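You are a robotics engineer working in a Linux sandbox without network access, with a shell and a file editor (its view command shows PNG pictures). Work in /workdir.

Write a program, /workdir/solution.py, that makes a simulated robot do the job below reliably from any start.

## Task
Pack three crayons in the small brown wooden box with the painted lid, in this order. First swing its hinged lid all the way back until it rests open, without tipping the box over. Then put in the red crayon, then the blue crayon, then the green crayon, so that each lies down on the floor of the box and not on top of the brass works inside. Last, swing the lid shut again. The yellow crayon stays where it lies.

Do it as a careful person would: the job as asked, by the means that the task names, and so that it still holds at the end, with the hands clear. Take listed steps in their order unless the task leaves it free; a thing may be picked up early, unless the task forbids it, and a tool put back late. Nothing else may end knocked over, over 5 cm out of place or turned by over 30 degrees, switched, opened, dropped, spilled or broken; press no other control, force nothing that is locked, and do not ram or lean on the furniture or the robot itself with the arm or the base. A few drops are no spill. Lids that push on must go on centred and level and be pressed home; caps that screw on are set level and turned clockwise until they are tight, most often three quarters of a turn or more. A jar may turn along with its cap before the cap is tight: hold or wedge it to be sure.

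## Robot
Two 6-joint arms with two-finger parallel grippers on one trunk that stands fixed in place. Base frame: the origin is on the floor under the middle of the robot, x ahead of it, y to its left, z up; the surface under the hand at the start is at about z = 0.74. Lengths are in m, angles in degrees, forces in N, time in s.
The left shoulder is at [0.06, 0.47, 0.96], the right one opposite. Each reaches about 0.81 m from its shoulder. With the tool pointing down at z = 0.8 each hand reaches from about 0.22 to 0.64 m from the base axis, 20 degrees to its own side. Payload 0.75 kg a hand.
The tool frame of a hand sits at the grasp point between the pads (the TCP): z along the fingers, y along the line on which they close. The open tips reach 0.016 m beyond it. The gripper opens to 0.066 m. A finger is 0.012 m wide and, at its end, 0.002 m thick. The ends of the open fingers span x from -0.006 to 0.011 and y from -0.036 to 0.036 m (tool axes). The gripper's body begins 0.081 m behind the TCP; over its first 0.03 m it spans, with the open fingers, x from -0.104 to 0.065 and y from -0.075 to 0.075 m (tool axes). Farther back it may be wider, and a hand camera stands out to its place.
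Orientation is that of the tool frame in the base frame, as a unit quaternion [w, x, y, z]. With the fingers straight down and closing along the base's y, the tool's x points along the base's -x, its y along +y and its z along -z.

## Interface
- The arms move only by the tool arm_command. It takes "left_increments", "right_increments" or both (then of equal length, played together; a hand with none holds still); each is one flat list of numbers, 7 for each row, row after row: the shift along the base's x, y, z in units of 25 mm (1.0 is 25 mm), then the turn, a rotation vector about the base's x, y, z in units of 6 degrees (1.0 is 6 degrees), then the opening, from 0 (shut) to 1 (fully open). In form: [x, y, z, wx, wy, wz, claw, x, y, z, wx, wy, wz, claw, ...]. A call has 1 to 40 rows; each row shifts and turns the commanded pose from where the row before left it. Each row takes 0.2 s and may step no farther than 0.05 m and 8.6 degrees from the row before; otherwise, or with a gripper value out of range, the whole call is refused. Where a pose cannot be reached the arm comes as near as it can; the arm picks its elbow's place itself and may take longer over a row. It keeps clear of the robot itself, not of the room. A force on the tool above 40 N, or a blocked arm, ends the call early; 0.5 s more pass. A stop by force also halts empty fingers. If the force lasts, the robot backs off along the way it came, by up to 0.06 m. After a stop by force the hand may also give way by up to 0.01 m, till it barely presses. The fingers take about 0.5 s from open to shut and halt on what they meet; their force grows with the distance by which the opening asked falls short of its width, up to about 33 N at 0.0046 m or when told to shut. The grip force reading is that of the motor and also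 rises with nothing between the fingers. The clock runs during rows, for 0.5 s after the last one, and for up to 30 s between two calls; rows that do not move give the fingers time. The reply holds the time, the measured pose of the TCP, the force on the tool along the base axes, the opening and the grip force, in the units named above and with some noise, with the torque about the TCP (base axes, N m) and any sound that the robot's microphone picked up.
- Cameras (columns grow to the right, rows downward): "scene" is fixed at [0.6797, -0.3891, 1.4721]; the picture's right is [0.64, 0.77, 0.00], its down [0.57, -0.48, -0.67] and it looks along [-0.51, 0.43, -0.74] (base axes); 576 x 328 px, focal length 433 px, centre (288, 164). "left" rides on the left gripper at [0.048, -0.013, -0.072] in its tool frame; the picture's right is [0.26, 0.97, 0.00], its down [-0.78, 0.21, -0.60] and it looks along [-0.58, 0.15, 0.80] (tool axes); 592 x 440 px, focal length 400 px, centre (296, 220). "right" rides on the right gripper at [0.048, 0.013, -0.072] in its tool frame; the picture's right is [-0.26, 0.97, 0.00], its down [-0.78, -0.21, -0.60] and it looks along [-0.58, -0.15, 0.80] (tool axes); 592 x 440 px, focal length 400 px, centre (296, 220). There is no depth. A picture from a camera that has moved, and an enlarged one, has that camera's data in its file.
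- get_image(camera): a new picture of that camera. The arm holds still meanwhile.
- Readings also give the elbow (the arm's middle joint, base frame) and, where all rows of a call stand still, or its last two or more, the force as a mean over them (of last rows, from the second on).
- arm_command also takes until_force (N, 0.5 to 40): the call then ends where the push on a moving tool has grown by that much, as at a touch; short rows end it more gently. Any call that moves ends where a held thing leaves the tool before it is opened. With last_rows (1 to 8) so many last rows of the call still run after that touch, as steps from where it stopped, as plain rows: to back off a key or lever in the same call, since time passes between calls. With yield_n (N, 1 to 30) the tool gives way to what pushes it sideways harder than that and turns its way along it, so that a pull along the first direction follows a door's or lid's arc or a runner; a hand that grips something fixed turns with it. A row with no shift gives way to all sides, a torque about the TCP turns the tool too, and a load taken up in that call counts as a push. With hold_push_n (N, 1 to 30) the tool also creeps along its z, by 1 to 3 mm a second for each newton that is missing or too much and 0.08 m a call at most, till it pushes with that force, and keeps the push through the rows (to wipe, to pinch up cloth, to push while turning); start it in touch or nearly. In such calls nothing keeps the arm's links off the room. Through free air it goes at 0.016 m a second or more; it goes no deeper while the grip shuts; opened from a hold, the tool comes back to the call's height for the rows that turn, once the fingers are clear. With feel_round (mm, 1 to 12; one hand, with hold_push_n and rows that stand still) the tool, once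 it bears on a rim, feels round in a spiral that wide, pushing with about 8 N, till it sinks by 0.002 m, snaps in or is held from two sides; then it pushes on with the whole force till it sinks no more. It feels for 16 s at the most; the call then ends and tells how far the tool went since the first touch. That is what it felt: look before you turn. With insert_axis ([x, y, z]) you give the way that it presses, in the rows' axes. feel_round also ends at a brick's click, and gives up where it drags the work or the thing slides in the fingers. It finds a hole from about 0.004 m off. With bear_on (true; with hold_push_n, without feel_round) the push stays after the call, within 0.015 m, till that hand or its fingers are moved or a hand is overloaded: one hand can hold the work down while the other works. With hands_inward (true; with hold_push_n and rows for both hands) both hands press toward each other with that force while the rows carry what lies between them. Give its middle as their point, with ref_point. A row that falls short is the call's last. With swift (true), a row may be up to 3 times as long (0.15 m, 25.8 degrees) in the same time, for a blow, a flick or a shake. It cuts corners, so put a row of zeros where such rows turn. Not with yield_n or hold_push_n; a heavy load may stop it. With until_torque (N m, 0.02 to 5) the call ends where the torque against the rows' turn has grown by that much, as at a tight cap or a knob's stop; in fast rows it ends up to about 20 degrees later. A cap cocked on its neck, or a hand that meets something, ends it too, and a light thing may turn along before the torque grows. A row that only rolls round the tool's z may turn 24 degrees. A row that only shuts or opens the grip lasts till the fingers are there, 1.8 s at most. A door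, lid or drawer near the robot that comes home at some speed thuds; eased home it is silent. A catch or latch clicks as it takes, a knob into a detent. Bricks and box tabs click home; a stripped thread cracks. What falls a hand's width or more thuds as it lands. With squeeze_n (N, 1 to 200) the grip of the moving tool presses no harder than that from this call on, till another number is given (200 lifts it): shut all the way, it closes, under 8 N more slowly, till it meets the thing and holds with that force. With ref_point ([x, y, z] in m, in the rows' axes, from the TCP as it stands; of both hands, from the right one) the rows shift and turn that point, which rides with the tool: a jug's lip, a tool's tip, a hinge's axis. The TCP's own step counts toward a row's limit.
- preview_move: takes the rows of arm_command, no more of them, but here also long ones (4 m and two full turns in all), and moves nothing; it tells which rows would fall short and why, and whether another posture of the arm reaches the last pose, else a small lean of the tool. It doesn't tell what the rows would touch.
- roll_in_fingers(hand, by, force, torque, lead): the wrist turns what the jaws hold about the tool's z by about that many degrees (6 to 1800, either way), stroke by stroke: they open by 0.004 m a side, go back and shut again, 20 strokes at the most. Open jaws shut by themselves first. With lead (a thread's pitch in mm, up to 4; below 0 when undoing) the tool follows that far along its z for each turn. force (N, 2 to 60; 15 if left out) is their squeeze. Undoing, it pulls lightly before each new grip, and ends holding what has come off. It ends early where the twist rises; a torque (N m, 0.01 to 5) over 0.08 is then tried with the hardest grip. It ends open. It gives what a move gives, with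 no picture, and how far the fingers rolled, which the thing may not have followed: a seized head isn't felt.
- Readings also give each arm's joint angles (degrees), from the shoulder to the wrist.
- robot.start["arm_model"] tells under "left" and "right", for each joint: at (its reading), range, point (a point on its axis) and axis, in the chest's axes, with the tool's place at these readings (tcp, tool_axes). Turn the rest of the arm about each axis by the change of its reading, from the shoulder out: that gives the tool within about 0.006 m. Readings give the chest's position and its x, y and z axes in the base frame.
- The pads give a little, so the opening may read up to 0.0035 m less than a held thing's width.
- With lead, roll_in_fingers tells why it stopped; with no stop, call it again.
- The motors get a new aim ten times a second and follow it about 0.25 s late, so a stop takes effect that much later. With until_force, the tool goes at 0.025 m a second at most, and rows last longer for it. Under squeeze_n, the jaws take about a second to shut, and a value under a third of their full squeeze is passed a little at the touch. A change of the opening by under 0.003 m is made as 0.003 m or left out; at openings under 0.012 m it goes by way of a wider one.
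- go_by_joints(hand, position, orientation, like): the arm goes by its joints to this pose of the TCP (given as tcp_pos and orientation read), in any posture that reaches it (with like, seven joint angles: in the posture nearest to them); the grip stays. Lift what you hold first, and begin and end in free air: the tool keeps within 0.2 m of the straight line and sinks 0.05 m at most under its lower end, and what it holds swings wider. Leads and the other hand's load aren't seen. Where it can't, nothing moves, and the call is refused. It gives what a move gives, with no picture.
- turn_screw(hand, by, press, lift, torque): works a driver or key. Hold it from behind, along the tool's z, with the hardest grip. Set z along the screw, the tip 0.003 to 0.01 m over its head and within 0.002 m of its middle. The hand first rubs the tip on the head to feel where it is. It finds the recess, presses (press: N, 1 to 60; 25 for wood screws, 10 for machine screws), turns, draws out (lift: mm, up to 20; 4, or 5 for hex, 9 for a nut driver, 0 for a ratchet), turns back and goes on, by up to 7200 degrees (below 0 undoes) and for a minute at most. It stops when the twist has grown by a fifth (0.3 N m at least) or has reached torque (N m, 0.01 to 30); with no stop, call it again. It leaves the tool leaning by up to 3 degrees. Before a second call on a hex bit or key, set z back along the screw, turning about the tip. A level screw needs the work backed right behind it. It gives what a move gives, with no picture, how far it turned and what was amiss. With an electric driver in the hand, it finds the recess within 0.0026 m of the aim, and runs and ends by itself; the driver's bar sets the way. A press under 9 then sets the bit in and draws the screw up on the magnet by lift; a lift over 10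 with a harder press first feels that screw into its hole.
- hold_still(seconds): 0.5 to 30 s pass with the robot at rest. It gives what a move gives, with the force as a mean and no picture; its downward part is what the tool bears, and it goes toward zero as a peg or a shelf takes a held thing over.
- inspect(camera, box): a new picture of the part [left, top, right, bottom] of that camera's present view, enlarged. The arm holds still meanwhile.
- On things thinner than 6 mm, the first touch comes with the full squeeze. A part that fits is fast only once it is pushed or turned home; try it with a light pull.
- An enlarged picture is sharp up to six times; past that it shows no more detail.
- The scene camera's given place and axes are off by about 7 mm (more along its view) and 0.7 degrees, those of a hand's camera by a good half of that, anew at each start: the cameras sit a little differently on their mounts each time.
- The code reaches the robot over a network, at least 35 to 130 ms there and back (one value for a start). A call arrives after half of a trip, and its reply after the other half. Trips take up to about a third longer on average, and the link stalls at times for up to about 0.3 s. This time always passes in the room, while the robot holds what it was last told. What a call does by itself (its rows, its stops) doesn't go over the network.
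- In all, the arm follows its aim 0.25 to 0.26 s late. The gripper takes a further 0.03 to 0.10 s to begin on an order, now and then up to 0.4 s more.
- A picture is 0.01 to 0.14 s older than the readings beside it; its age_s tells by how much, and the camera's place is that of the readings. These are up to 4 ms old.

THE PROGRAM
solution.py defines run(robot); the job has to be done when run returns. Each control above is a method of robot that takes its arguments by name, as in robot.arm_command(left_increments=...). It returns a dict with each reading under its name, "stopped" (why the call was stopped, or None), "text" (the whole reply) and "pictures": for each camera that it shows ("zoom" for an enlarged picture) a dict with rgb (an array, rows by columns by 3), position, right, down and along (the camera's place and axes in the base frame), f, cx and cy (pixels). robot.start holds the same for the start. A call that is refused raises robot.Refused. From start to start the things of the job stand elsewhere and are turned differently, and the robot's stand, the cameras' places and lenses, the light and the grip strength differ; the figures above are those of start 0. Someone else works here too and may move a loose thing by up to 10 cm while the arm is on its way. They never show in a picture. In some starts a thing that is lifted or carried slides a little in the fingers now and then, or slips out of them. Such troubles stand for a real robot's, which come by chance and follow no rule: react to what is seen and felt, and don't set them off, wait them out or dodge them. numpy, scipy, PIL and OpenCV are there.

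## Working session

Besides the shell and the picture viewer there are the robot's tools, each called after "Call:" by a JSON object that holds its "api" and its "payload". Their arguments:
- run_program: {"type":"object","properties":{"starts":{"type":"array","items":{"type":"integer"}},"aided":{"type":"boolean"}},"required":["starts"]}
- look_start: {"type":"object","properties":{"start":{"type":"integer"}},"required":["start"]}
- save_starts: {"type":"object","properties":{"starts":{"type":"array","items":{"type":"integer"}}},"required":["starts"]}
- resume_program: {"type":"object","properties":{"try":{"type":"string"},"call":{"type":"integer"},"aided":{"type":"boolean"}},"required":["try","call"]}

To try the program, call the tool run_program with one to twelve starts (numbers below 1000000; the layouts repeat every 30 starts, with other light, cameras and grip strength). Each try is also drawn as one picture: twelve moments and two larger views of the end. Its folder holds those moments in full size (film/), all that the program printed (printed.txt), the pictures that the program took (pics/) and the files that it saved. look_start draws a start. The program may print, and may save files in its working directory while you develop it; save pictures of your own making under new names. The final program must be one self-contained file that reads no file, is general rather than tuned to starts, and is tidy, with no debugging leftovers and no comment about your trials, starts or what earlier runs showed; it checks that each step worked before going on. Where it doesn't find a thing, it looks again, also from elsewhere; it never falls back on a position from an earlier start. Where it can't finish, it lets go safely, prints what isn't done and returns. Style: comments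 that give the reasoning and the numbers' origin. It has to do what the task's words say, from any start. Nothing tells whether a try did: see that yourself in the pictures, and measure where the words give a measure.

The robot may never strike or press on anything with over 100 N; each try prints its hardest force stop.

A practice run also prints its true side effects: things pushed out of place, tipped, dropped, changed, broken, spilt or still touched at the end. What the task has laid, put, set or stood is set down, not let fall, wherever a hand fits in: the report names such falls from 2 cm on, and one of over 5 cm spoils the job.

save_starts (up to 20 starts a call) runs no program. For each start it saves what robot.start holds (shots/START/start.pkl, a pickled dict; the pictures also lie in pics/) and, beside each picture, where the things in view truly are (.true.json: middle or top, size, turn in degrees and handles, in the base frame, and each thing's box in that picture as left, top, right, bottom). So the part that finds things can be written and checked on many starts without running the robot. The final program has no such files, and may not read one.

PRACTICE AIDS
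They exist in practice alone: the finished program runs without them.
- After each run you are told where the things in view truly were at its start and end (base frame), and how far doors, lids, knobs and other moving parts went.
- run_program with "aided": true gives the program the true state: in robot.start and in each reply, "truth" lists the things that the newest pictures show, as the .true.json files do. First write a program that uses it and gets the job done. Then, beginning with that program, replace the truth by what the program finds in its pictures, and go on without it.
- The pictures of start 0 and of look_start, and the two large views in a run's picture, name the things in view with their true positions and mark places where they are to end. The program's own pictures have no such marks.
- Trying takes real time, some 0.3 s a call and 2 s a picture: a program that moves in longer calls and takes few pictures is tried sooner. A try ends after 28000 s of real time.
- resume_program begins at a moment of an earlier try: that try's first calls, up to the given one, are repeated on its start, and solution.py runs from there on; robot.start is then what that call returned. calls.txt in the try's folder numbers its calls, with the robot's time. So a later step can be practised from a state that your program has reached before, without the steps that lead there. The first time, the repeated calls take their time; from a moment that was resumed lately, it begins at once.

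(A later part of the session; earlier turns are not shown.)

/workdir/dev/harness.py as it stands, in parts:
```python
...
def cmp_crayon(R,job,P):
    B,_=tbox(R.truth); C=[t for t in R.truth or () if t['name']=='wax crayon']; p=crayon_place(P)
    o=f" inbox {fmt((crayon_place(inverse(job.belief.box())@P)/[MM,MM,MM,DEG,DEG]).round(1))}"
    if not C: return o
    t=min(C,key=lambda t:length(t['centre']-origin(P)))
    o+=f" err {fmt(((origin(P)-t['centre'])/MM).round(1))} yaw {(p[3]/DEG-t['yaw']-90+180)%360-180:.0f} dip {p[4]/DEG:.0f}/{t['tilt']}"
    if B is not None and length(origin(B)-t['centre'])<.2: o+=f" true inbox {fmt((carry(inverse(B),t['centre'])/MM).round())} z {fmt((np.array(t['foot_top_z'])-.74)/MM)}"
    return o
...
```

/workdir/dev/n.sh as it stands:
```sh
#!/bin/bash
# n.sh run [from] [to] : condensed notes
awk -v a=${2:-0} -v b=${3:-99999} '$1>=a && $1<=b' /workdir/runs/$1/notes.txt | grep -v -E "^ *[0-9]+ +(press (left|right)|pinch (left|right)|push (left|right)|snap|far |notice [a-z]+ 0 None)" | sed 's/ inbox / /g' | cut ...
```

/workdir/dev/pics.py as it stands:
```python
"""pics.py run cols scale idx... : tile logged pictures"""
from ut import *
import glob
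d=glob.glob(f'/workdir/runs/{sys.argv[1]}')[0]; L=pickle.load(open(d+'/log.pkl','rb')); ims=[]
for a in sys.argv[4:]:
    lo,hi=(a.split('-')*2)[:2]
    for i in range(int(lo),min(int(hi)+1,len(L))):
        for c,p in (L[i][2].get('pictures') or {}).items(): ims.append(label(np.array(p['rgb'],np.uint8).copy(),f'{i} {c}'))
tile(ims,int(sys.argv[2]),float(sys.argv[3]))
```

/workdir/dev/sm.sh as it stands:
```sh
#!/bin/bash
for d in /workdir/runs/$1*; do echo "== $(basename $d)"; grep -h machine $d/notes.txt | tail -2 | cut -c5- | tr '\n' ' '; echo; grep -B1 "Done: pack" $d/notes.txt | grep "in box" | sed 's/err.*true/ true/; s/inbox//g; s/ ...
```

Call:
{"api": "run_program", "payload": {"starts": [19,24,25,26,27,28,29], "aided": true}}

```text
start 19: the program ran to its end; ended at 552 s after 191 calls; force stops 0; side effects: none; picture: runs/034_start19/film.png
truly, at the start (base frame, m): music box lid middle [0.499, -0.003, 0.816], turned to -0.0 degrees (shut 0.0, open 100.0); wax crayon middle [0.245, -0.131, 0.745], turned 147.0 degrees; music box middle [0.5, -0.004, 0.775], turned -147.0 degrees; wax crayon middle [0.228, 0.11, 0.745], turned -179.0 degrees; wax crayon middle [0.288, 0.063, 0.745], turned -178.0 degrees; sewing run button middle [0.505, -0.31, 0.93], slid to -0.0 (shut 0.0, open 0.003); wax crayon middle [0.33, 0.22, 0.745], turned 90.0 degrees; wool ball middle [0.483, 0.224, 0.764], turned 91.0 degrees; music box crank middle [0.429, -0.072, 0.769], turned to -0.0 degrees (shut 0.0, open 360.0); presser foot middle [0.571, -0.264, 0.858], slid to 0.0003 (shut 0.0, open 0.016); wool ball middle [0.482, 0.318, 0.767], turned 90.0 degrees; winder cone middle [0.63, 0.3, 0.825], turned to 0.0 degrees (shut 0.0, open 360.0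); wool winder middle [0.63, 0.245, 0.765], turned -90.0 degrees; sewing machine middle [0.552, -0.415, 0.876], turned -90.0 degrees
truly, at the end (base frame, m): music box lid middle [0.501, -0.009, 0.816], turned to -0.0 degrees (shut 0.0, open 100.0); wax crayon middle [0.473, 0.02, 0.765], turned 124.0 degrees; music box middle [0.502, -0.01, 0.775], turned -146.0 degrees; wax crayon middle [0.521, -0.046, 0.765], turned 124.0 degrees; wax crayon middle [0.446, -0.045, 0.765], turned 34.0 degrees; bobbin winder middle [0.56, -0.54, 1.014], slid to 0.0 (shut 0.0, open 0.02); stitch dial middle [0.485, -0.565, 0.9], turned to 0.0 degrees (shut 0.0, open 180.0); sewing machine middle [0.552, -0.415, 0.876], turned -90.0 degrees; cotton patch middle [0.37, 0.5, 0.74], its own corners [[0.27, 0.6, 0.74], [0.27, 0.4, 0.74], [0.47, 0.4, 0.74], [0.47, 0.6, 0.74]], 100% lying open; sewing hand wheel middle [0.56, -0.634, 0.945], turned to 0.0 degrees (shut 0.0, open 360.0); sewing machine switch middle [0.456, -0.565, 0.77], turned to -10.0 degrees (shut -10.0, open 10.0); presser foot middle [0.571, -0.264, 0.858], slid to 0.0003 (shut 0.0, open 0.016); wax crayon middle [0.33, 0.22, 0.745], turned 90.0 degrees; cotton reel middle [0.39, -0.7, 0.762], turned 90.0 degrees
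truly, parts that move: music box lid turns from 0 (shut) to 100 (open) degrees: -0 at the start, -0 to 100 on the way, -0 at the end; sewing run button slides from 0 (shut) to 3 (open) mm: -0 at the start, -0 to -0 on the way, -0 at the end; music box crank turns from 0 (shut) to 360 (open) degrees: -0 at the start, -0 to -0 on the way, 0 at the end; presser foot slides from 0 (shut) to 16 (open) mm: 0.3 at the start, 0.3 to 0.3 on the way, 0.3 at the end; winder cone turns from 0 (shut) to 360 (open) degrees: 0 at the start, 0 to 0 on the way, 0 at the end; bobbin winder slides from 0 (shut) to 20 (open) mm: 0 at the start, 0 to 0 on the way, 0 at the end; stitch dial turns from 0 (shut) to 180 (open) degrees: 0 at the start, 0 to 0 on the way, 0 at the end; wool winder crank turns from 0 (shut) to 360 (open) degrees: 0 at the start, 0 to 0 on the way, 0 at the end
calls 192 cpu 113

start 24: the program ran to its end; ended at 560 s after 190 calls; force stops 0; side effects: none; picture: runs/034_start24/film.png
truly, at the start (base frame, m): music box lid middle [0.496, 0.048, 0.816], turned to -0.0 degrees (shut 0.0, open 100.0); wax crayon middle [0.302, -0.24, 0.745], turned 53.0 degrees; music box middle [0.497, 0.047, 0.775], turned -139.0 degrees; wax crayon middle [0.34, 0.246, 0.745], turned 109.0 degrees; wax crayon middle [0.311, 0.111, 0.745], turned 175.0 degrees; sewing run button middle [0.505, -0.21, 0.93], slid to -0.0 (shut 0.0, open 0.003); presser foot middle [0.571, -0.164, 0.858], slid to 0.0003 (shut 0.0, open 0.016); music box crank middle [0.436, -0.029, 0.769], turned to -0.0 degrees (shut 0.0, open 360.0); wax crayon middle [0.33, 0.32, 0.745], turned 90.0 degrees; wool ball middle [0.483, 0.324, 0.764], turned 91.0 degrees; sewing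 machine middle [0.552, -0.315, 0.876], turned -90.0 degrees; wool ball middle [0.482, 0.418, 0.767], turned 90.0 degrees; winder cone middle [0.63, 0.4, 0.825], turned to 0.0 degrees (shut 0.0, open 360.0); stitch dial middle [0.485, -0.465, 0.9], turned to 0.0 degrees (shut 0.0, open 180.0); wool winder middle [0.63, 0.345, 0.765], turned -90.0 degrees
truly, at the end (base frame, m): music box lid middle [0.5, 0.046, 0.816], turned to -0.0 degrees (shut 0.0, open 100.0); wax crayon middle [0.47, 0.073, 0.765], turned 130.0 degrees; music box middle [0.501, 0.045, 0.775], turned -140.0 degrees; wax crayon middle [0.525, 0.014, 0.765], turned 131.0 degrees; wax crayon middle [0.551, 0.09, 0.765], turned 40.0 degrees; stitch dial middle [0.485, -0.465, 0.9], turned to 0.0 degrees (shut 0.0, open 180.0); bobbin winder middle [0.56, -0.44, 1.014], slid to 0.0 (shut 0.0, open 0.02); sewing hand wheel middle [0.56, -0.534, 0.945], turned to 0.0 degrees (shut 0.0, open 360.0); sewing run button middle [0.505, -0.21, 0.93], slid to -0.0 (shut 0.0, open 0.003); sewing machine middle [0.552, -0.315, 0.876], turned -90.0 degrees; sewing machine switch middle [0.456, -0.465, 0.77], turned to -10.0 degrees (shut -10.0, open 10.0); wax crayon middle [0.33, 0.32, 0.745], turned 90.0 degrees; wool ball middle [0.482, 0.418, 0.767], turned 90.0 degrees; cotton reel middle [0.39, -0.6, 0.762], turned 90.0 degrees; wool ball middle [0.483, 0.324, 0.764], turned 91.0 degrees; cotton reel middle [0.44, -0.6, 0.762], turned 90.0 degrees
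truly, parts that move: music box lid turns from 0 (shut) to 100 (open) degrees: -0 at the start, -0 to 100 on the way, -0 at the end; sewing run button slides from 0 (shut) to 3 (open) mm: -0 at the start, -0 to -0 on the way, -0 at the end; presser foot slides from 0 (shut) to 16 (open) mm: 0.3 at the start, 0.3 to 0.3 on the way, 0.3 at the end; music box crank turns from 0 (shut) to 360 (open) degrees: -0 at the start, -0 to -0 on the way, -0 at the end; winder cone turns from 0 (shut) to 360 (open) degrees: 0 at the start, 0 to 0 on the way, 0 at the end; stitch dial turns from 0 (shut) to 180 (open) degrees: 0 at the start, 0 to 0 on the way, 0 at the end; sewing machine switch turns from -10 (shut) to 10 (open) degrees: -10 at the start, -10 to -10 on the way, -10 at the end; wool winder crank turns from 0 (shut) to 360 (open) degrees: 0 at the start, 0 to 0 on the way, 0 at the end
calls 191 cpu 116

start 25: the program ran to its end; ended at 600 s after 206 calls; force stops 0; side effects: none; picture: runs/034_start25/film.png
truly, at the start (base frame, m): music box lid middle [0.569, 0.063, 0.816], turned to -0.0 degrees (shut 0.0, open 100.0); wax crayon middle [0.383, -0.16, 0.745], turned -87.0 degrees; music box middle [0.568, 0.062, 0.775], turned 143.0 degrees; wax crayon middle [0.29, 0.229, 0.745], turned -29.0 degrees; wax crayon middle [0.365, 0.156, 0.745], turned 5.0 degrees; sewing run button middle [0.555, -0.16, 0.93], slid to -0.0 (shut 0.0, open 0.003); sewing needle bar middle [0.604, -0.155, 0.875], slid to 0.0004 (shut 0.0, open 0.022); music box crank middle [0.48, 0.105, 0.769], turned to -0.0 degrees (shut 0.0, open 360.0); presser foot middle [0.621, -0.114, 0.858], slid to 0.0003 (shut 0.0, open 0.016); wax crayon middle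 [0.38, 0.37, 0.745], turned 90.0 degrees; sewing machine middle [0.602, -0.265, 0.876], turned -90.0 degrees
truly, at the end (base frame, m): music box lid middle [0.565, 0.056, 0.816], turned to -0.0 degrees (shut 0.0, open 100.0); music box middle [0.564, 0.055, 0.775], turned 148.0 degrees; stitch dial middle [0.535, -0.415, 0.9], turned to 0.0 degrees (shut 0.0, open 180.0); bobbin winder middle [0.61, -0.39, 1.014], slid to 0.0 (shut 0.0, open 0.02); sewing hand wheel middle [0.61, -0.484, 0.945], turned to 0.0 degrees (shut 0.0, open 360.0); cotton reel middle [0.44, -0.55, 0.762], turned 90.0 degrees; sewing machine switch middle [0.506, -0.415, 0.77], turned to -10.0 degrees (shut -10.0, open 10.0); wool ball middle [0.533, 0.374, 0.764], turned 91.0 degrees; cotton reel middle [0.49, -0.55, 0.762], turned 90.0 degrees; sewing machine middle [0.602, -0.265, 0.876], turned -90.0 degrees; cotton reel middle [0.54, -0.55, 0.762], turned 90.0 degrees
truly, parts that move: music box lid turns from 0 (shut) to 100 (open) degrees: -0 at the start, -0 to 100 on the way, -0 at the end; sewing run button slides from 0 (shut) to 3 (open) mm: -0 at the start, -0 to -0 on the way, -0 at the end; sewing needle bar slides from 0 (shut) to 22 (open) mm: 0.4 at the start, 0.4 to 0.4 on the way, 0.4 at the end; music box crank turns from 0 (shut) to 360 (open) degrees: -0 at the start, -0 to -0 on the way, -0 at the end; presser foot slides from 0 (shut) to 16 (open) mm: 0.3 at the start, 0.3 to 0.3 on the way, 0.3 at the end; stitch dial turns from 0 (shut) to 180 (open) degrees: 0 at the start, 0 to 0 on the way, 0 at the end; bobbin winder slides from 0 (shut) to 20 (open) mm: 0 at the start, 0 to 0 on the way, 0 at the end; sewing hand wheel turns from 0 (shut) to 360 (open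) degrees: 0 at the start, 0 to 0 on the way, 0 at the end
calls 207 cpu 141

start 26: the program ran to its end; ended at 673 s after 219 calls; force stops 0; side effects: none; picture: runs/034_start26/film.png
truly, at the start (base frame, m): music box lid middle [0.484, 0.105, 0.816], turned to -0.0 degrees (shut 0.0, open 100.0); wax crayon middle [0.305, -0.182, 0.745], turned -125.0 degrees; music box middle [0.483, 0.106, 0.775], turned 42.0 degrees; wax crayon middle [0.216, 0.323, 0.745], turned -66.0 degrees; wax crayon middle [0.221, 0.193, 0.745], turned 132.0 degrees; sewing run button middle [0.455, -0.16, 0.93], slid to -0.0 (shut 0.0, open 0.003); presser foot middle [0.521, -0.114, 0.858], slid to 0.0003 (shut 0.0, open 0.016); wax crayon middle [0.28, 0.37, 0.745], turned 90.0 degrees; wool ball middle [0.433, 0.374, 0.764], turned 91.0 degrees; sewing machine middle [0.502, -0.265, 0.876], turned -90.0 degrees; wool ball middle [0.432, 0.468, 0.767], turned 90.0 degrees; stitch dial middle [0.435, -0.415, 0.9], turned to 0.0 degrees (shut 0.0, open 180.0); music box crank middle [0.542, 0.184, 0.769], turned to -0.0 degrees (shut 0.0, open 360.0); winder cone middle [0.58, 0.45, 0.825], turned to 0.0 degrees (shut 0.0, open 360.0)
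truly, at the end (base frame, m): music box lid middle [0.479, 0.106, 0.816], turned to -0.0 degrees (shut 0.0, open 100.0); music box middle [0.478, 0.107, 0.775], turned 40.0 degrees; wax crayon middle [0.428, 0.063, 0.765], turned -140.0 degrees; bobbin winder middle [0.51, -0.39, 1.014], slid to 0.0 (shut 0.0, open 0.02); stitch dial middle [0.435, -0.415, 0.9], turned to 0.0 degrees (shut 0.0, open 180.0); sewing hand wheel middle [0.51, -0.484, 0.945], turned to 0.0 degrees (shut 0.0, open 360.0); sewing machine middle [0.502, -0.265, 0.876], turned -90.0 degrees; sewing machine switch middle [0.406, -0.415, 0.77], turned to -10.0 degrees (shut -10.0, open 10.0); sewing run button middle [0.455, -0.16, 0.93], slid to -0.0 (shut 0.0, open 0.003); wax crayon middle [0.28, 0.37, 0.745], turned 90.0 degrees; wool ball middle [0.432, 0.468, 0.767], turned 90.0 degrees; wool ball middle [0.433, 0.374, 0.764], turned 91.0 degrees; cotton reel middle [0.34, -0.55, 0.762], turned 90.0 degrees; cotton reel middle [0.39, -0.55, 0.762], turned 90.0 degrees; cotton reel middle [0.44, -0.55, 0.762], turned 90.0 degrees; cotton reel middle [0.49, -0.55, 0.762], turned 90.0 degrees
truly, parts that move: music box lid turns from 0 (shut) to 100 (open) degrees: -0 at the start, -0 to 100 on the way, -0 at the end; sewing run button slides from 0 (shut) to 3 (open) mm: -0 at the start, -0 to -0 on the way, -0 at the end; presser foot slides from 0 (shut) to 16 (open) mm: 0.3 at the start, 0.3 to 0.3 on the way, 0.3 at the end; stitch dial turns from 0 (shut) to 180 (open) degrees: 0 at the start, 0 to 0 on the way, 0 at the end; music box crank turns from 0 (shut) to 360 (open) degrees: -0 at the start, -0.1 to -0 on the way, -0.1 at the end; winder cone turns from 0 (shut) to 360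 (open) degrees: 0 at the start, 0 to 0 on the way, 0 at the end; sewing machine switch turns from -10 (shut) to 10 (open) degrees: -10 at the start, -10 to -10 on the way, -10 at the end; bobbin winder slides from 0 (shut) to 20 (open) mm: 0 at the start, 0 to 0 on the way, 0 at the end
Setback: the green crayon has slid in the fingers
calls 220 cpu 159

start 27: the program ran to its end; ended at 602 s after 200 calls; force stops 0; side effects: none; picture: runs/034_start27/film.png
truly, at the start (base frame, m): music box lid middle [0.489, -0.062, 0.816], turned to -0.0 degrees (shut 0.0, open 100.0); wax crayon middle [0.321, -0.215, 0.745], turned -121.0 degrees; music box middle [0.489, -0.061, 0.775], turned 13.0 degrees; wax crayon middle [0.387, 0.189, 0.745], turned 123.0 degrees; wax crayon middle [0.316, 0.091, 0.745], turned -23.0 degrees; sewing run button middle [0.555, -0.26, 0.93], slid to -0.0 (shut 0.0, open 0.003); wax crayon middle [0.38, 0.27, 0.745], turned 90.0 degrees; wool ball middle [0.533, 0.274, 0.764], turned 91.0 degrees; presser foot middle [0.621, -0.214, 0.858], slid to 0.0003 (shut 0.0, open 0.016); music box crank middle [0.578, -0.021, 0.769], turned to -0.0 degrees (shut 0.0, open 360.0); wool ball middle [0.532, 0.368, 0.767], turned 90.0 degrees; sewing machine middle [0.602, -0.365, 0.876], turned -90.0 degrees
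truly, at the end (base frame, m): music box lid middle [0.49, -0.061, 0.816], turned to -0.0 degrees (shut 0.0, open 100.0); music box middle [0.49, -0.06, 0.775], turned 14.0 degrees; wax crayon middle [0.48, -0.019, 0.765], turned 104.0 degrees; wax crayon middle [0.426, -0.078, 0.765], turned -166.0 degrees; stitch dial middle [0.535, -0.515, 0.9], turned to 0.0 degrees (shut 0.0, open 180.0); sewing hand wheel middle [0.61, -0.584, 0.945], turned to 0.0 degrees (shut 0.0, open 360.0); wax crayon middle [0.38, 0.27, 0.745], turned 90.0 degrees; sewing machine middle [0.602, -0.365, 0.876], turned -90.0 degrees; sewing machine switch middle [0.506, -0.515, 0.77], turned to -10.0 degrees (shut -10.0, open 10.0); cotton patch middle [0.42, 0.55, 0.74], its own corners [[0.32, 0.65, 0.74], [0.32, 0.45, 0.74], [0.52, 0.45, 0.74], [0.52, 0.65, 0.74]], 100% lying open; wool ball middle [0.532, 0.368, 0.767], turned 90.0 degrees; cotton reel middle [0.44, -0.65, 0.762], turned 90.0 degrees; wool ball middle [0.533, 0.274, 0.764], turned 91.0 degrees; wool winder crank middle [0.628, 0.405, 0.795], turned to 0.0 degrees (shut 0.0, open 360.0)
truly, parts that move: music box lid turns from 0 (shut) to 100 (open) degrees: -0 at the start, -0 to 100 on the way, -0 at the end; sewing run button slides from 0 (shut) to 3 (open) mm: -0 at the start, -0 to -0 on the way, -0 at the end; presser foot slides from 0 (shut) to 16 (open) mm: 0.3 at the start, 0.3 to 0.3 on the way, 0.3 at the end; music box crank turns from 0 (shut) to 360 (open) degrees: -0 at the start, -0.8 to -0 on the way, -0.8 at the end; wool winder crank turns from 0 (shut) to 360 (open) degrees: 0 at the start, 0 to 0 on the way, 0 at the end; stitch dial turns from 0 (shut) to 180 (open) degrees: 0 at the start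, 0 to 0 on the way, 0 at the end; sewing hand wheel turns from 0 (shut) to 360 (open) degrees: 0 at the start, 0 to 0 on the way, 0 at the end; sewing machine switch turns from -10 (shut) to 10 (open) degrees: -10 at the start, -10 to -10 on the way, -10 at the end
calls 201 cpu 144

start 28: the program ran to its end; ended at 980 s after 324 calls; force stops 0; side effects: none; picture: runs/034_start28/film.png
truly, at the start (base frame, m): music box lid middle [0.438, 0.036, 0.816], turned to -0.0 degrees (shut 0.0, open 100.0); wax crayon middle [0.342, -0.285, 0.745], turned 13.0 degrees; music box middle [0.437, 0.035, 0.775], turned 133.0 degrees; wax crayon middle [0.306, 0.182, 0.745], turned -56.0 degrees; wax crayon middle [0.264, -0.011, 0.745], turned 5.0 degrees; music box crank middle [0.358, 0.093, 0.769], turned to -0.0 degrees (shut 0.0, open 360.0); sewing run button middle [0.505, -0.26, 0.93], slid to -0.0 (shut 0.0, open 0.003); wax crayon middle [0.33, 0.27, 0.745], turned 90.0 degrees; wool ball middle [0.483, 0.274, 0.764], turned 91.0 degrees; presser foot middle [0.571, -0.214, 0.858], slid to 0.0003 (shut 0.0, open 0.016); wool ball middle [0.482, 0.368, 0.767], turned 90.0 degrees; winder cone middle [0.63, 0.35, 0.825], turned to 0.0 degrees (shut 0.0, open 360.0)
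truly, at the end (base frame, m): music box lid middle [0.431, 0.041, 0.816], turned to -0.0 degrees (shut 0.0, open 100.0); wax crayon middle [0.404, 0.012, 0.765], turned 49.0 degrees; music box middle [0.43, 0.04, 0.775], turned 136.0 degrees; wax crayon middle [0.461, 0.066, 0.765], turned 46.0 degrees; wax crayon middle [0.383, 0.087, 0.765], turned -45.0 degrees; bobbin winder middle [0.56, -0.49, 1.014], slid to 0.0 (shut 0.0, open 0.02); stitch dial middle [0.485, -0.515, 0.9], turned to 0.0 degrees (shut 0.0, open 180.0); sewing hand wheel middle [0.56, -0.584, 0.945], turned to 0.0 degrees (shut 0.0, open 360.0); sewing machine middle [0.552, -0.365, 0.876], turned -90.0 degrees; sewing machine switch middle [0.456, -0.515, 0.77], turned to -10.0 degrees (shut -10.0, open 10.0); wool ball middle [0.482, 0.368, 0.767], turned 90.0 degrees; wax crayon middle [0.33, 0.27, 0.745], turned 90.0 degrees; cotton patch middle [0.37, 0.55, 0.74], its own corners [[0.27, 0.65, 0.74], [0.27, 0.45, 0.74], [0.47, 0.45, 0.74], [0.47, 0.65, 0.74]], 100% lying open; wool ball middle [0.483, 0.274, 0.764], turned 91.0 degrees; wool winder crank middle [0.578, 0.405, 0.795], turned to 0.0 degrees (shut 0.0, open 360.0); cotton reel middle [0.39, -0.65, 0.762], turned 90.0 degrees
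truly, parts that move: music box lid turns from 0 (shut) to 100 (open) degrees: -0 at the start, -0 to 100 on the way, -0 at the end; music box crank turns from 0 (shut) to 360 (open) degrees: -0 at the start, -1.3 to -0 on the way, -0.9 at the end; sewing run button slides from 0 (shut) to 3 (open) mm: -0 at the start, -0 to -0 on the way, -0 at the end; presser foot slides from 0 (shut) to 16 (open) mm: 0.3 at the start, 0.3 to 0.3 on the way, 0.3 at the end; winder cone turns from 0 (shut) to 360 (open) degrees: 0 at the start, 0 to 0 on the way, 0 at the end; wool winder crank turns from 0 (shut) to 360 (open) degrees: 0 at the start, 0 to 0 on the way, 0 at the end; bobbin winder slides from 0 (shut) to 20 (open) mm: 0 at the start, 0 to 0 on the way, 0 at the end; stitch dial turns from 0 (shut) to 180 (open) degrees: 0 at the start, 0 to 0 on the way, 0 at the end
Setback: the blue crayon has slid in the fingers
Setback: the green crayon is not where it was
Setback: the green crayon is not where it was
Setback: the green crayon is not where it was
calls 325 cpu 248

start 29: the program ran to its end; ended at 527 s after 182 calls; force stops 0; side effects: none; picture: runs/034_start29/film.png
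truly, at the start (base frame, m): music box lid middle [0.368, -0.058, 0.816], turned to -0.0 degrees (shut 0.0, open 100.0); wax crayon middle [0.295, -0.26, 0.745], turned -106.0 degrees; music box middle [0.369, -0.058, 0.775], turned -76.0 degrees; wax crayon middle [0.267, 0.115, 0.745], turned 13.0 degrees; wax crayon middle [0.223, -0.142, 0.745], turned 45.0 degrees; sewing run button middle [0.455, -0.31, 0.93], slid to -0.0 (shut 0.0, open 0.003); presser foot middle [0.521, -0.264, 0.858], slid to 0.0003 (shut 0.0, open 0.016); bobbin winder middle [0.51, -0.54, 1.014], slid to 0.0 (shut 0.0, open 0.02); sewing machine middle [0.502, -0.415, 0.876], turned -90.0 degrees; stitch dial middle [0.435, -0.565, 0.9], turned to 0.0 degrees (shut 0.0, open 180.0); music box crank middle [0.41, -0.147, 0.769], turned to -0.0 degrees (shut 0.0, open 360.0); wax crayon middle [0.28, 0.22, 0.745], turned 90.0 degrees; sewing machine switch middle [0.406, -0.565, 0.77], turned to -10.0 degrees (shut -10.0, open 10.0); wool ball middle [0.433, 0.224, 0.764], turned 91.0 degrees; wool ball middle [0.432, 0.318, 0.767], turned 90.0 degrees
truly, at the end (base frame, m): music box lid middle [0.37, -0.056, 0.816], turned to -0.0 degrees (shut 0.0, open 100.0); wax crayon middle [0.334, -0.077, 0.765], turned -166.0 degrees; music box middle [0.371, -0.055, 0.775], turned -76.0 degrees; wax crayon middle [0.41, -0.044, 0.765], turned 13.0 degrees; wax crayon middle [0.353, 0.009, 0.765], turned 104.0 degrees; bobbin winder middle [0.51, -0.54, 1.014], slid to 0.0 (shut 0.0, open 0.02); stitch dial middle [0.435, -0.565, 0.9], turned to 0.0 degrees (shut 0.0, open 180.0); sewing machine middle [0.502, -0.415, 0.876], turned -90.0 degrees; presser foot middle [0.521, -0.264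, 0.858], slid to 0.0003 (shut 0.0, open 0.016); sewing machine switch middle [0.406, -0.565, 0.77], turned to -10.0 degrees (shut -10.0, open 10.0); wax crayon middle [0.28, 0.22, 0.745], turned 90.0 degrees; cotton reel middle [0.34, -0.7, 0.762], turned 90.0 degrees; cotton reel middle [0.39, -0.7, 0.762], turned 90.0 degrees; music box crank middle [0.411, -0.145, 0.769], turned to -0.0 degrees (shut 0.0, open 360.0); cotton reel middle [0.44, -0.7, 0.762], turned 90.0 degrees
truly, parts that move: music box lid turns from 0 (shut) to 100 (open) degrees: -0 at the start, -0 to 100 on the way, -0 at the end; sewing run button slides from 0 (shut) to 3 (open) mm: -0 at the start, -0 to -0 on the way, -0 at the end; presser foot slides from 0 (shut) to 16 (open) mm: 0.3 at the start, 0.3 to 0.3 on the way, 0.3 at the end; bobbin winder slides from 0 (shut) to 20 (open) mm: 0 at the start, 0 to 0 on the way, 0 at the end; stitch dial turns from 0 (shut) to 180 (open) degrees: 0 at the start, 0 to 0 on the way, 0 at the end; music box crank turns from 0 (shut) to 360 (open) degrees: -0 at the start, -0 to -0 on the way, -0 at the end; sewing machine switch turns from -10 (shut) to 10 (open) degrees: -10 at the start, -10 to -10 on the way, -10 at the end; winder cone turns from 0 (shut) to 360 (open) degrees: 0 at the start, 0 to 0 on the way, 0 at the end
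calls 183 cpu 122
```

```bash
cd /workdir/dev; export OMP_NUM_THREADS=1; ./sm.sh 034 | grep -v machine | sed 's/\[[^]]*\]  true//g' | tr '\n' ' '; echo; W=140 ./n.sh 034_start28 120 310 | grep -v -E "track|notice|tip|press 2|machine|grip|hold"; python pics.py 034_start28 4 0.55 $(grep -E "hover 0 " ../runs/034_start28/notes.txt | awk '{printf "%d-%d ", $1-4,$1}' | cut -d' ' -f1)
```

```text
== 034_start19  81  red 0.997    [8 -41 25] 114  blue 1    [4 41 25] 170  green 1    [67 -2 25]  == 034_start24  77  red 0.985    [6 -41 25] 109  blue 1    [1 40 25] 168  green 1    [-67 -2 25]  == 034_start25 107  red 0.981    [9 -42 25] 136  blue 1    [-0 39 25] 189  green 1    [65 -3 25]  == 034_start26  82  red 0.968    [-3 -41 25] 135  blue 1    [-1 40 25] 203  green 1    [-67 -2 25]  == 034_start27  72  red 1    [-8 -42 25] 125  blue 1    [-1 41 25] 184  green 1    [-66 -2 25]  == 034_start28 101  red 0.998    [-1 37 25] 138  blue 1    [-5 -42 25] 308  green 1    [66 -1 25]  == 034_start29  73  red 1    [11 -42 25] 104  blue 1    [-2 41 25] 167  green 1    [-66 -2 25]  
127   in 0 miss [0.8 -1.9 5] 1.1 F [2.6 -3.6 6.9]
127 inserted box [443 33 134] lid 101.5 /[100] err [-6.4 -3] -1.1 [8.5 -41 62 -1.2 47.6] err [6.3 -1.9 6] yaw -7 dip 48/46 true [7 -41 56] z
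136 in box blue 1 [-3.8 -41.2 30 0.3 -0.9] err [5.5 -3.3 5] yaw 0 dip -1/0 true [-5 -42 25] z [20 31]
138 in box blue 1 [-0.6 -41.8 28.8 -0.8 1.4] err [3.5 -0.8 3.8] yaw -1 dip 1/0 true [-5 -42 25] z [20 31]
138 ## Done: pack the blue crayon
141 on table green 1 [89.6 159 5 -39.1 -0] err [1.7 -2.9 0] yaw -0 dip -0/0 true [89 154 5] z [0 11]
141 direct green 0.512 left crank end [-0.0874 -4.69 -35] 3.3
144 on table green 1 [87.9 155 5 -39.6 -0] err [5.8 -1.4 0] yaw -1 dip -0/0 true [89 154 5] z [0 11]
147 hover 1 [87.2 154 5 -39.4 -0] err [6.5 -1.6 -0] yaw -0 dip -0/0 true [89 154 5] z [0 11]
150 down miss [0.1 2 -2.1] 0.2 F [-8.7 20.9 5.9]
152 entry 0.476 [0.413 48.4 0.31 47]
162   in 0 miss [-0.3 -1.5 3.2] 0.2 F [-19.2 12.7 7.7]
162 inserted box [443 32 134] lid 100.8 /[100] err [-7.3 -2.3] 0.3 [67.6 -10.1 60.7 -90 48.5] err [9.7 0.7 1.7] yaw 0 dip 49/53 true [67 -4 
171 in box green 1 [66.2 1.6 43 -89.6 18.8] err [7.5 -3 -0] yaw 0 dip 19/24 true [67 3 43] z [20 67]
191 in box green 0.158 [-60.6 31 91.7 -104 16] err [53.8 -40.9 66.7] yaw -107 dip 16/0 true [-1 39 25] z [20 31]
211 in box green 0.294 [-73.9 -52.9 81.1 101 -21.8] err [62.9 -45.1 56.1] yaw 101 dip -22/0 true [-5 -42 25] z [20 31]
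211 direct green 0.875 left crank end [-0.131 -3.43 -35] 16.7
214 hover 0 [-73.9 -52.9 81.1 101 -21.8] err [-28.1 -45.1 -6.9] yaw -177 dip -22/25 true [-69 -106 88] z [66 111]
214 ## Setback: the green crayon is not where it was
222 on table green 0.552 [92.6 21.1 5 -109 0] err [-46.3 76.2 -20] yaw -113 dip 0/0 true [-1 39 25] z [20 31]
222 direct green 2.09 left crank end [-0.564 4.03 -35] -19.6
224 relay 1.89 left left [-0.431 4.17 -34.9] -19.5 [0.297 0.16 0.745 -2.4 -0]
227 hover 0 [92.6 21.1 5 -109 0] err [61.7 -2.8 -19] yaw -179 dip 0/49 true [131 54 24] z [13 34]
227 ## Setback: the green crayon is not where it was
231 on table green 0.429 [139 -69.7 5 50.5 -0] err [59.4 -84.2 0] yaw 5 dip -0/0
231 direct green 0.401 left crank end [-0.784 7.13 -35] 0.091
234 hover 0 [139 -69.7 5 50.5 -0] err [-40.6 6.8 -25] yaw -177 dip -0/31 true [94 -102 30] z [16 44]
234 ## Setback: the green crayon is not where it was
246 on table green 0 [5.3 10.9 5 -84.3 -0] err [22.2 21.1 -20] yaw -88 dip -0/0 true [-1 39 25] z [20 31]
260 in box green 1 [14.3 5.5 60.1 -96 28.1] err [6.6 -3.1 2.1] yaw -0 dip 28/24 true [15 6 58] z [34 81]
260 direct green 0.447 left crank end [-0.661 -5.66 -35] -2.35
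263 hover 0.688 [14.7 4.9 59.1 -96.2 27.1] err [6.3 -2.6 1.1] yaw -0 dip 27/24 true [15 6 58] z [34 81]
265 down miss [0.3 0.1 -2.2] 0.2 F [7.9 -6.2 3.1]
267 entry 0.48 [0.539 48.6 0.439 47.1]
275   in 0 miss [1.6 -1.1 1.6] 0.3 F [-14.5 6.6 6.1]
275 inserted box [433 38 136] lid 98.9 /[98.8] err [-5.7 0.5] 0.3 [66.4 -11.7 59.2 -90.3 48.7] err [7.9 -0.9 1.2] yaw -0 dip 49/49 true [67 
284 in box green 1 [66.5 1.6 43.9 -89.5 28] err [5.2 -3.7 0.9] yaw 0 dip 28/23 true [67 1 43] z [20 65]
308 in box green 1 [65.6 -1.5 25.3 -90.3 1.7] err [6.7 -2.7 0.3] yaw 1 dip 2/0 true [66 -1 25] z [20 31]
308 ## Done: pack the green crayon
308 plan lid False left 0.0472 99.8 0
```

View /workdir/tmp/a.png

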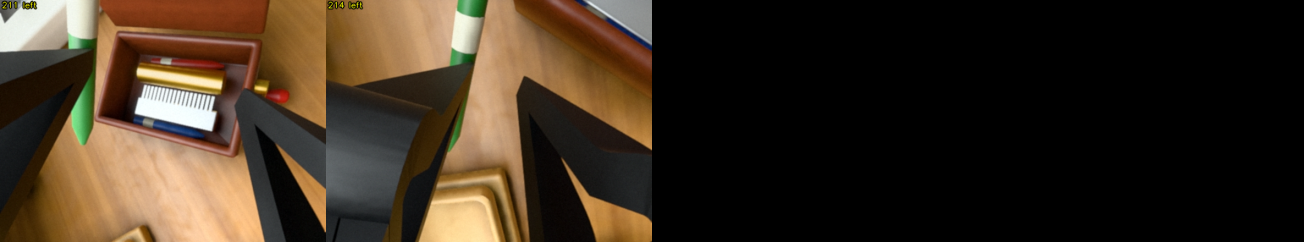

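```bash
cd /workdir/dev; export OMP_NUM_THREADS=1; awk '$1>=160 && $1<=191' ../runs/034_start28/notes.txt | grep -v -E "track|snap" | cut -c1-200;  awk '$1>=284 && $1<=304' ../runs/034_start28/notes.txt | grep -E "tip|press l" | tr '\n' ' '; echo; for f in ../runs/03[234]*/notes.txt; do echo -n "$(basename $(dirname $f)) "; grep -E "in box green" $f | head -1 | sed 's/.*inbox \(\[[^]]*\]\) err.*dip/\1/; s/true inbox//' | tr '\n' ' '; grep -E " tip " $f | awk '{printf "%d:%s ", substr($3,2),$5}' | tr -d ']' | cut -c1-130; echo; done | grep .; python pics.py 034_start28 4 0.55 169-171 176-189 240-260
```

```text
162   in 0 miss [-0.3 -1.5 3.2] 0.2 F [-19.2 12.7 7.7]
162 inserted box [443 32 134] lid 100.8 /[100] err [-7.3 -2.3] 0.3 inbox [67.6 -10.1 60.7 -90 48.5] err [9.7 0.7 1.7] yaw 0 dip 49/53 true inbox [67 -4 59] z [20 98] miss [-0.3 -1.5 3.2] 0.2 F [-19.2 
171 in box green 1 inbox [66.2 1.6 43 -89.6 18.8] err [7.5 -3 -0] yaw 0 dip 19/24 true inbox [67 3 43] z [20 67]
171    press left crank end 0.439 [14.6 4.56 -90.1 8.15 66]
171    press right crank end 2.06 [-21.8 4.96 93.9 -5.76 66]
175   far 0.767 0.84 0.833
178   tip [64.7 8.13 51.8]
179   tip [69.6 8.39 52.7]
180   tip [69 7.77 50.2]
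180   tip [69 7.77 50.2]
182   tip [70 7.27 45.1]
182 press 20
183   tip [69.3 6.67 45]
183 press 20
184   tip [68.9 6.4 44.7]
184 press 24
185   tip [68.8 6.03 44.3]
185 press 24
186   tip [68.4 5.86 44.2]
186 press 24
191   far 0.643 0.847 0.847
191 in box green 0.158 inbox [-60.6 31 91.7 -104 16] err [53.8 -40.9 66.7] yaw -107 dip 16/0 true inbox [-1 39 25] z [20 31]
284    press left crank end 0.441 [14.3 4.73 -90 7.86 66] 291   tip [64.4 6.78 52.6] 292   tip [69.4 7.19 53.1] 293   tip [69.1 7.02 52.5] 293   tip [69.1 7.02 52.5] 295   tip [69 7.07 48.5] 296   tip [69 6.89 46.2] 297   tip [68.5 7.01 44.1] 298   tip [68.6 6.87 42.3] 299   tip [68.2 7.22 40.1] 300   tip [68.3 7.09 37.8] 301   tip [67.9 6.93 32.4] 302   tip [67.1 7.17 31.9] 303   tip [66.8 7.12 31.9] 
032_start11 [-65.9 -3.2 41.7 -90.5 22.6] 23/22  [-67 -2 42] z [20 64] -66:52.3 -68:52.3 -68:52.3 -68:49.6 -68:47.4 -68:44.6 -68:42.3 -68:39.9 -68:37.6 -68:31.4 -67:31.5 
032_start13 [-66.5 -2.5 42.3 -90.4 23.6] 24/22  [-66 -3 42] z [20 64] -66:50.8 -69:51.5 -67:51.1 -67:51.1 -68:47.7 -67:45.5 -67:43.9 -68:41.9 -68:40.2 -68:38.4 -68:35.3 -67:31.3 -67:31.2 
032_start15 [66.8 -3.1 42.5 -89.4 23.3] 23/22  [67 -2 42] z [20 64] 68:51.5 68:51.5 68:49.6 67:48.4 68:46.5 68:44.8 68:43.1 68:41.2 68:38.7 68:32.6 68:32.5 
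032_start16 [-66.4 -2.4 43.7 -91.1 25.3] 25/22  [-66 -2 42] z [20 64] -66:51 -69:49.3 -69:49 -69:49 -68:47.1 -68:46.4 -69:45.4 -69:44 -69:43 -69:41.4 -69:40.1 -69:38.2 -69:35.9 -70:32.3 -70:32.2 
032_start17 [-66.8 -3.1 42.4 -90.3 19.9] 20/22  [-67 -2 42] z [20 63] -64:54 -67:53.3 -67:53.3 -67:49.7 -67:47.2 -67:44.7 -67:42.1 -67:38.9 -67:34.6 -67:29.9 -66:29.7 
032_start23 [-66.1 -2.3 41.6 -89.8 25.9] 26/22  [-67 -4 42] z [20 64] -65:53 -68:52.5 -68:52.5 -68:48.4 -67:45.8 -67:43.2 -67:40.9 -67:38.5 -67:35.5 -67:30.6 -66:30.7 
033_start15 [66.7 -2.6 40.2 -89.5 23.2] 23/22  [66 -3 42] z [20 64] 15:36.1 15:42.7 14:37.4 16:43.6 17:37 15:44.9 68:51.1 68:51.1 68:49.3 68:48 68:46.7 69:44.8 69:43.4 69:41.2 69:39 69:32.9 69:32.8 
033_start18 [-66.2 -3.2 42.5 -90.9 21.3] 21/22  [-66 -3 42] z [20 63] -68:50.7 -68:50.7 -68:48.3 -68:46.6 -69:44.6 -69:43 -69:41 -69:38.9 -69:36.1 -70:31.5 -69:31.4 
033_start19 
033_start20 [-66.4 -2.9 42.9 -89.9 20] 20/22  [-67 -3 42] z [20 64] -65:50 -68:50.2 -68:50.2 -67:46.3 -67:44.3 -67:42.8 -67:40.6 -67:39 -67:37.4 -67:35.2 -68:30 -66:29.8 
033_start21 [66.7 -1.9 42.9 -89.6 22.5] 23/22  [66 -2 42] z [20 64] 65:52.3 69:52.2 69:52.2 69:49 68:46.4 68:44.6 68:42.7 68:40.9 68:39.1 68:35.9 67:32 67:31.9 
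033_start22 [-66 -3.4 41.5 -90.7 18.6] 19/22  [-67 -3 42] z [20 63] -66:50.2 -66:50.2 -67:47 -67:45.1 -67:43 -67:41.6 -67:39.7 -67:38.4 -67:36.1 -68:30.2 -68:29.6 -67:29.9 
034_start19 [66.5 -2.5 43.2 -89.5 22.1] 22/22  [66 -3 42] z [20 63] 67:51.8 67:51.8 68:49.4 68:48.7 68:47.1 69:45.2 69:43.8 69:41.8 69:39.6 69:36.2 69:32.9 69:32.9 
034_start24 [-66.1 -3.2 42.1 -90.5 20.4] 20/22  [-67 -3 42] z [20 64] -69:51.2 -66:49.2 -66:49.2 -67:47.5 -68:46.9 -68:46.1 -68:44.9 -68:43.5 -68:42.7 -68:41.3 -69:39.7 -69:38.2 -69:36.2 -69:32.6 -69:
034_start25 [66.6 -3.2 42.9 -89.6 20.4] 20/22  [67 -3 42] z [20 64] 65:51.8 69:51.5 68:51.3 68:51.3 68:48.2 68:46.1 68:43.9 68:42.2 68:40.3 68:38.6 68:35.5 68:31.4 67:31.2 
034_start26 [-66.8 -1.2 41.8 -90.3 21.3] 21/22  [-67 -2 42] z [20 64] -68:51.4 -68:51.4 -69:48.8 -69:47.8 -69:46 -69:44.3 -69:42.3 -69:40.5 -70:37.9 -70:31.2 -70:30.9 -70:30.9 
034_start27 [-66.2 -2.9 42.2 -90.7 23.5] 24/22  [-67 -3 42] z [20 63] -66:51.1 -69:51.2 -67:50.7 -67:50.7 -68:48 -68:45.9 -68:44.2 -68:42.4 -68:40.7 -68:38.8 -68:36.2 -68:30.7 -67:30.7 
034_start28 [66.2 1.6 43 -89.6 18.8] 19/24  [67 3 43] z [20 67] 64:51.8 69:52.7 69:50.2 69:50.2 70:45.1 69:45 68:44.7 68:44.3 68:44.2 64:52.6 69:53.1 69:52.5 69:52.5 69:48.5 69:46.2 68:44.1 68:4
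034_start29 [-65.9 -2.9 42.6 -90.4 21.6] 22/22  [-67 -3 42] z [20 63] -70:51.3 -65:51 -68:50.5 -68:50.5 -68:47.9 -68:46.7 -69:45.5 -69:44 -69:42.5 -69:41 -69:39.6 -69:37.5 -69:34.1 -69:31 -69:31 
```

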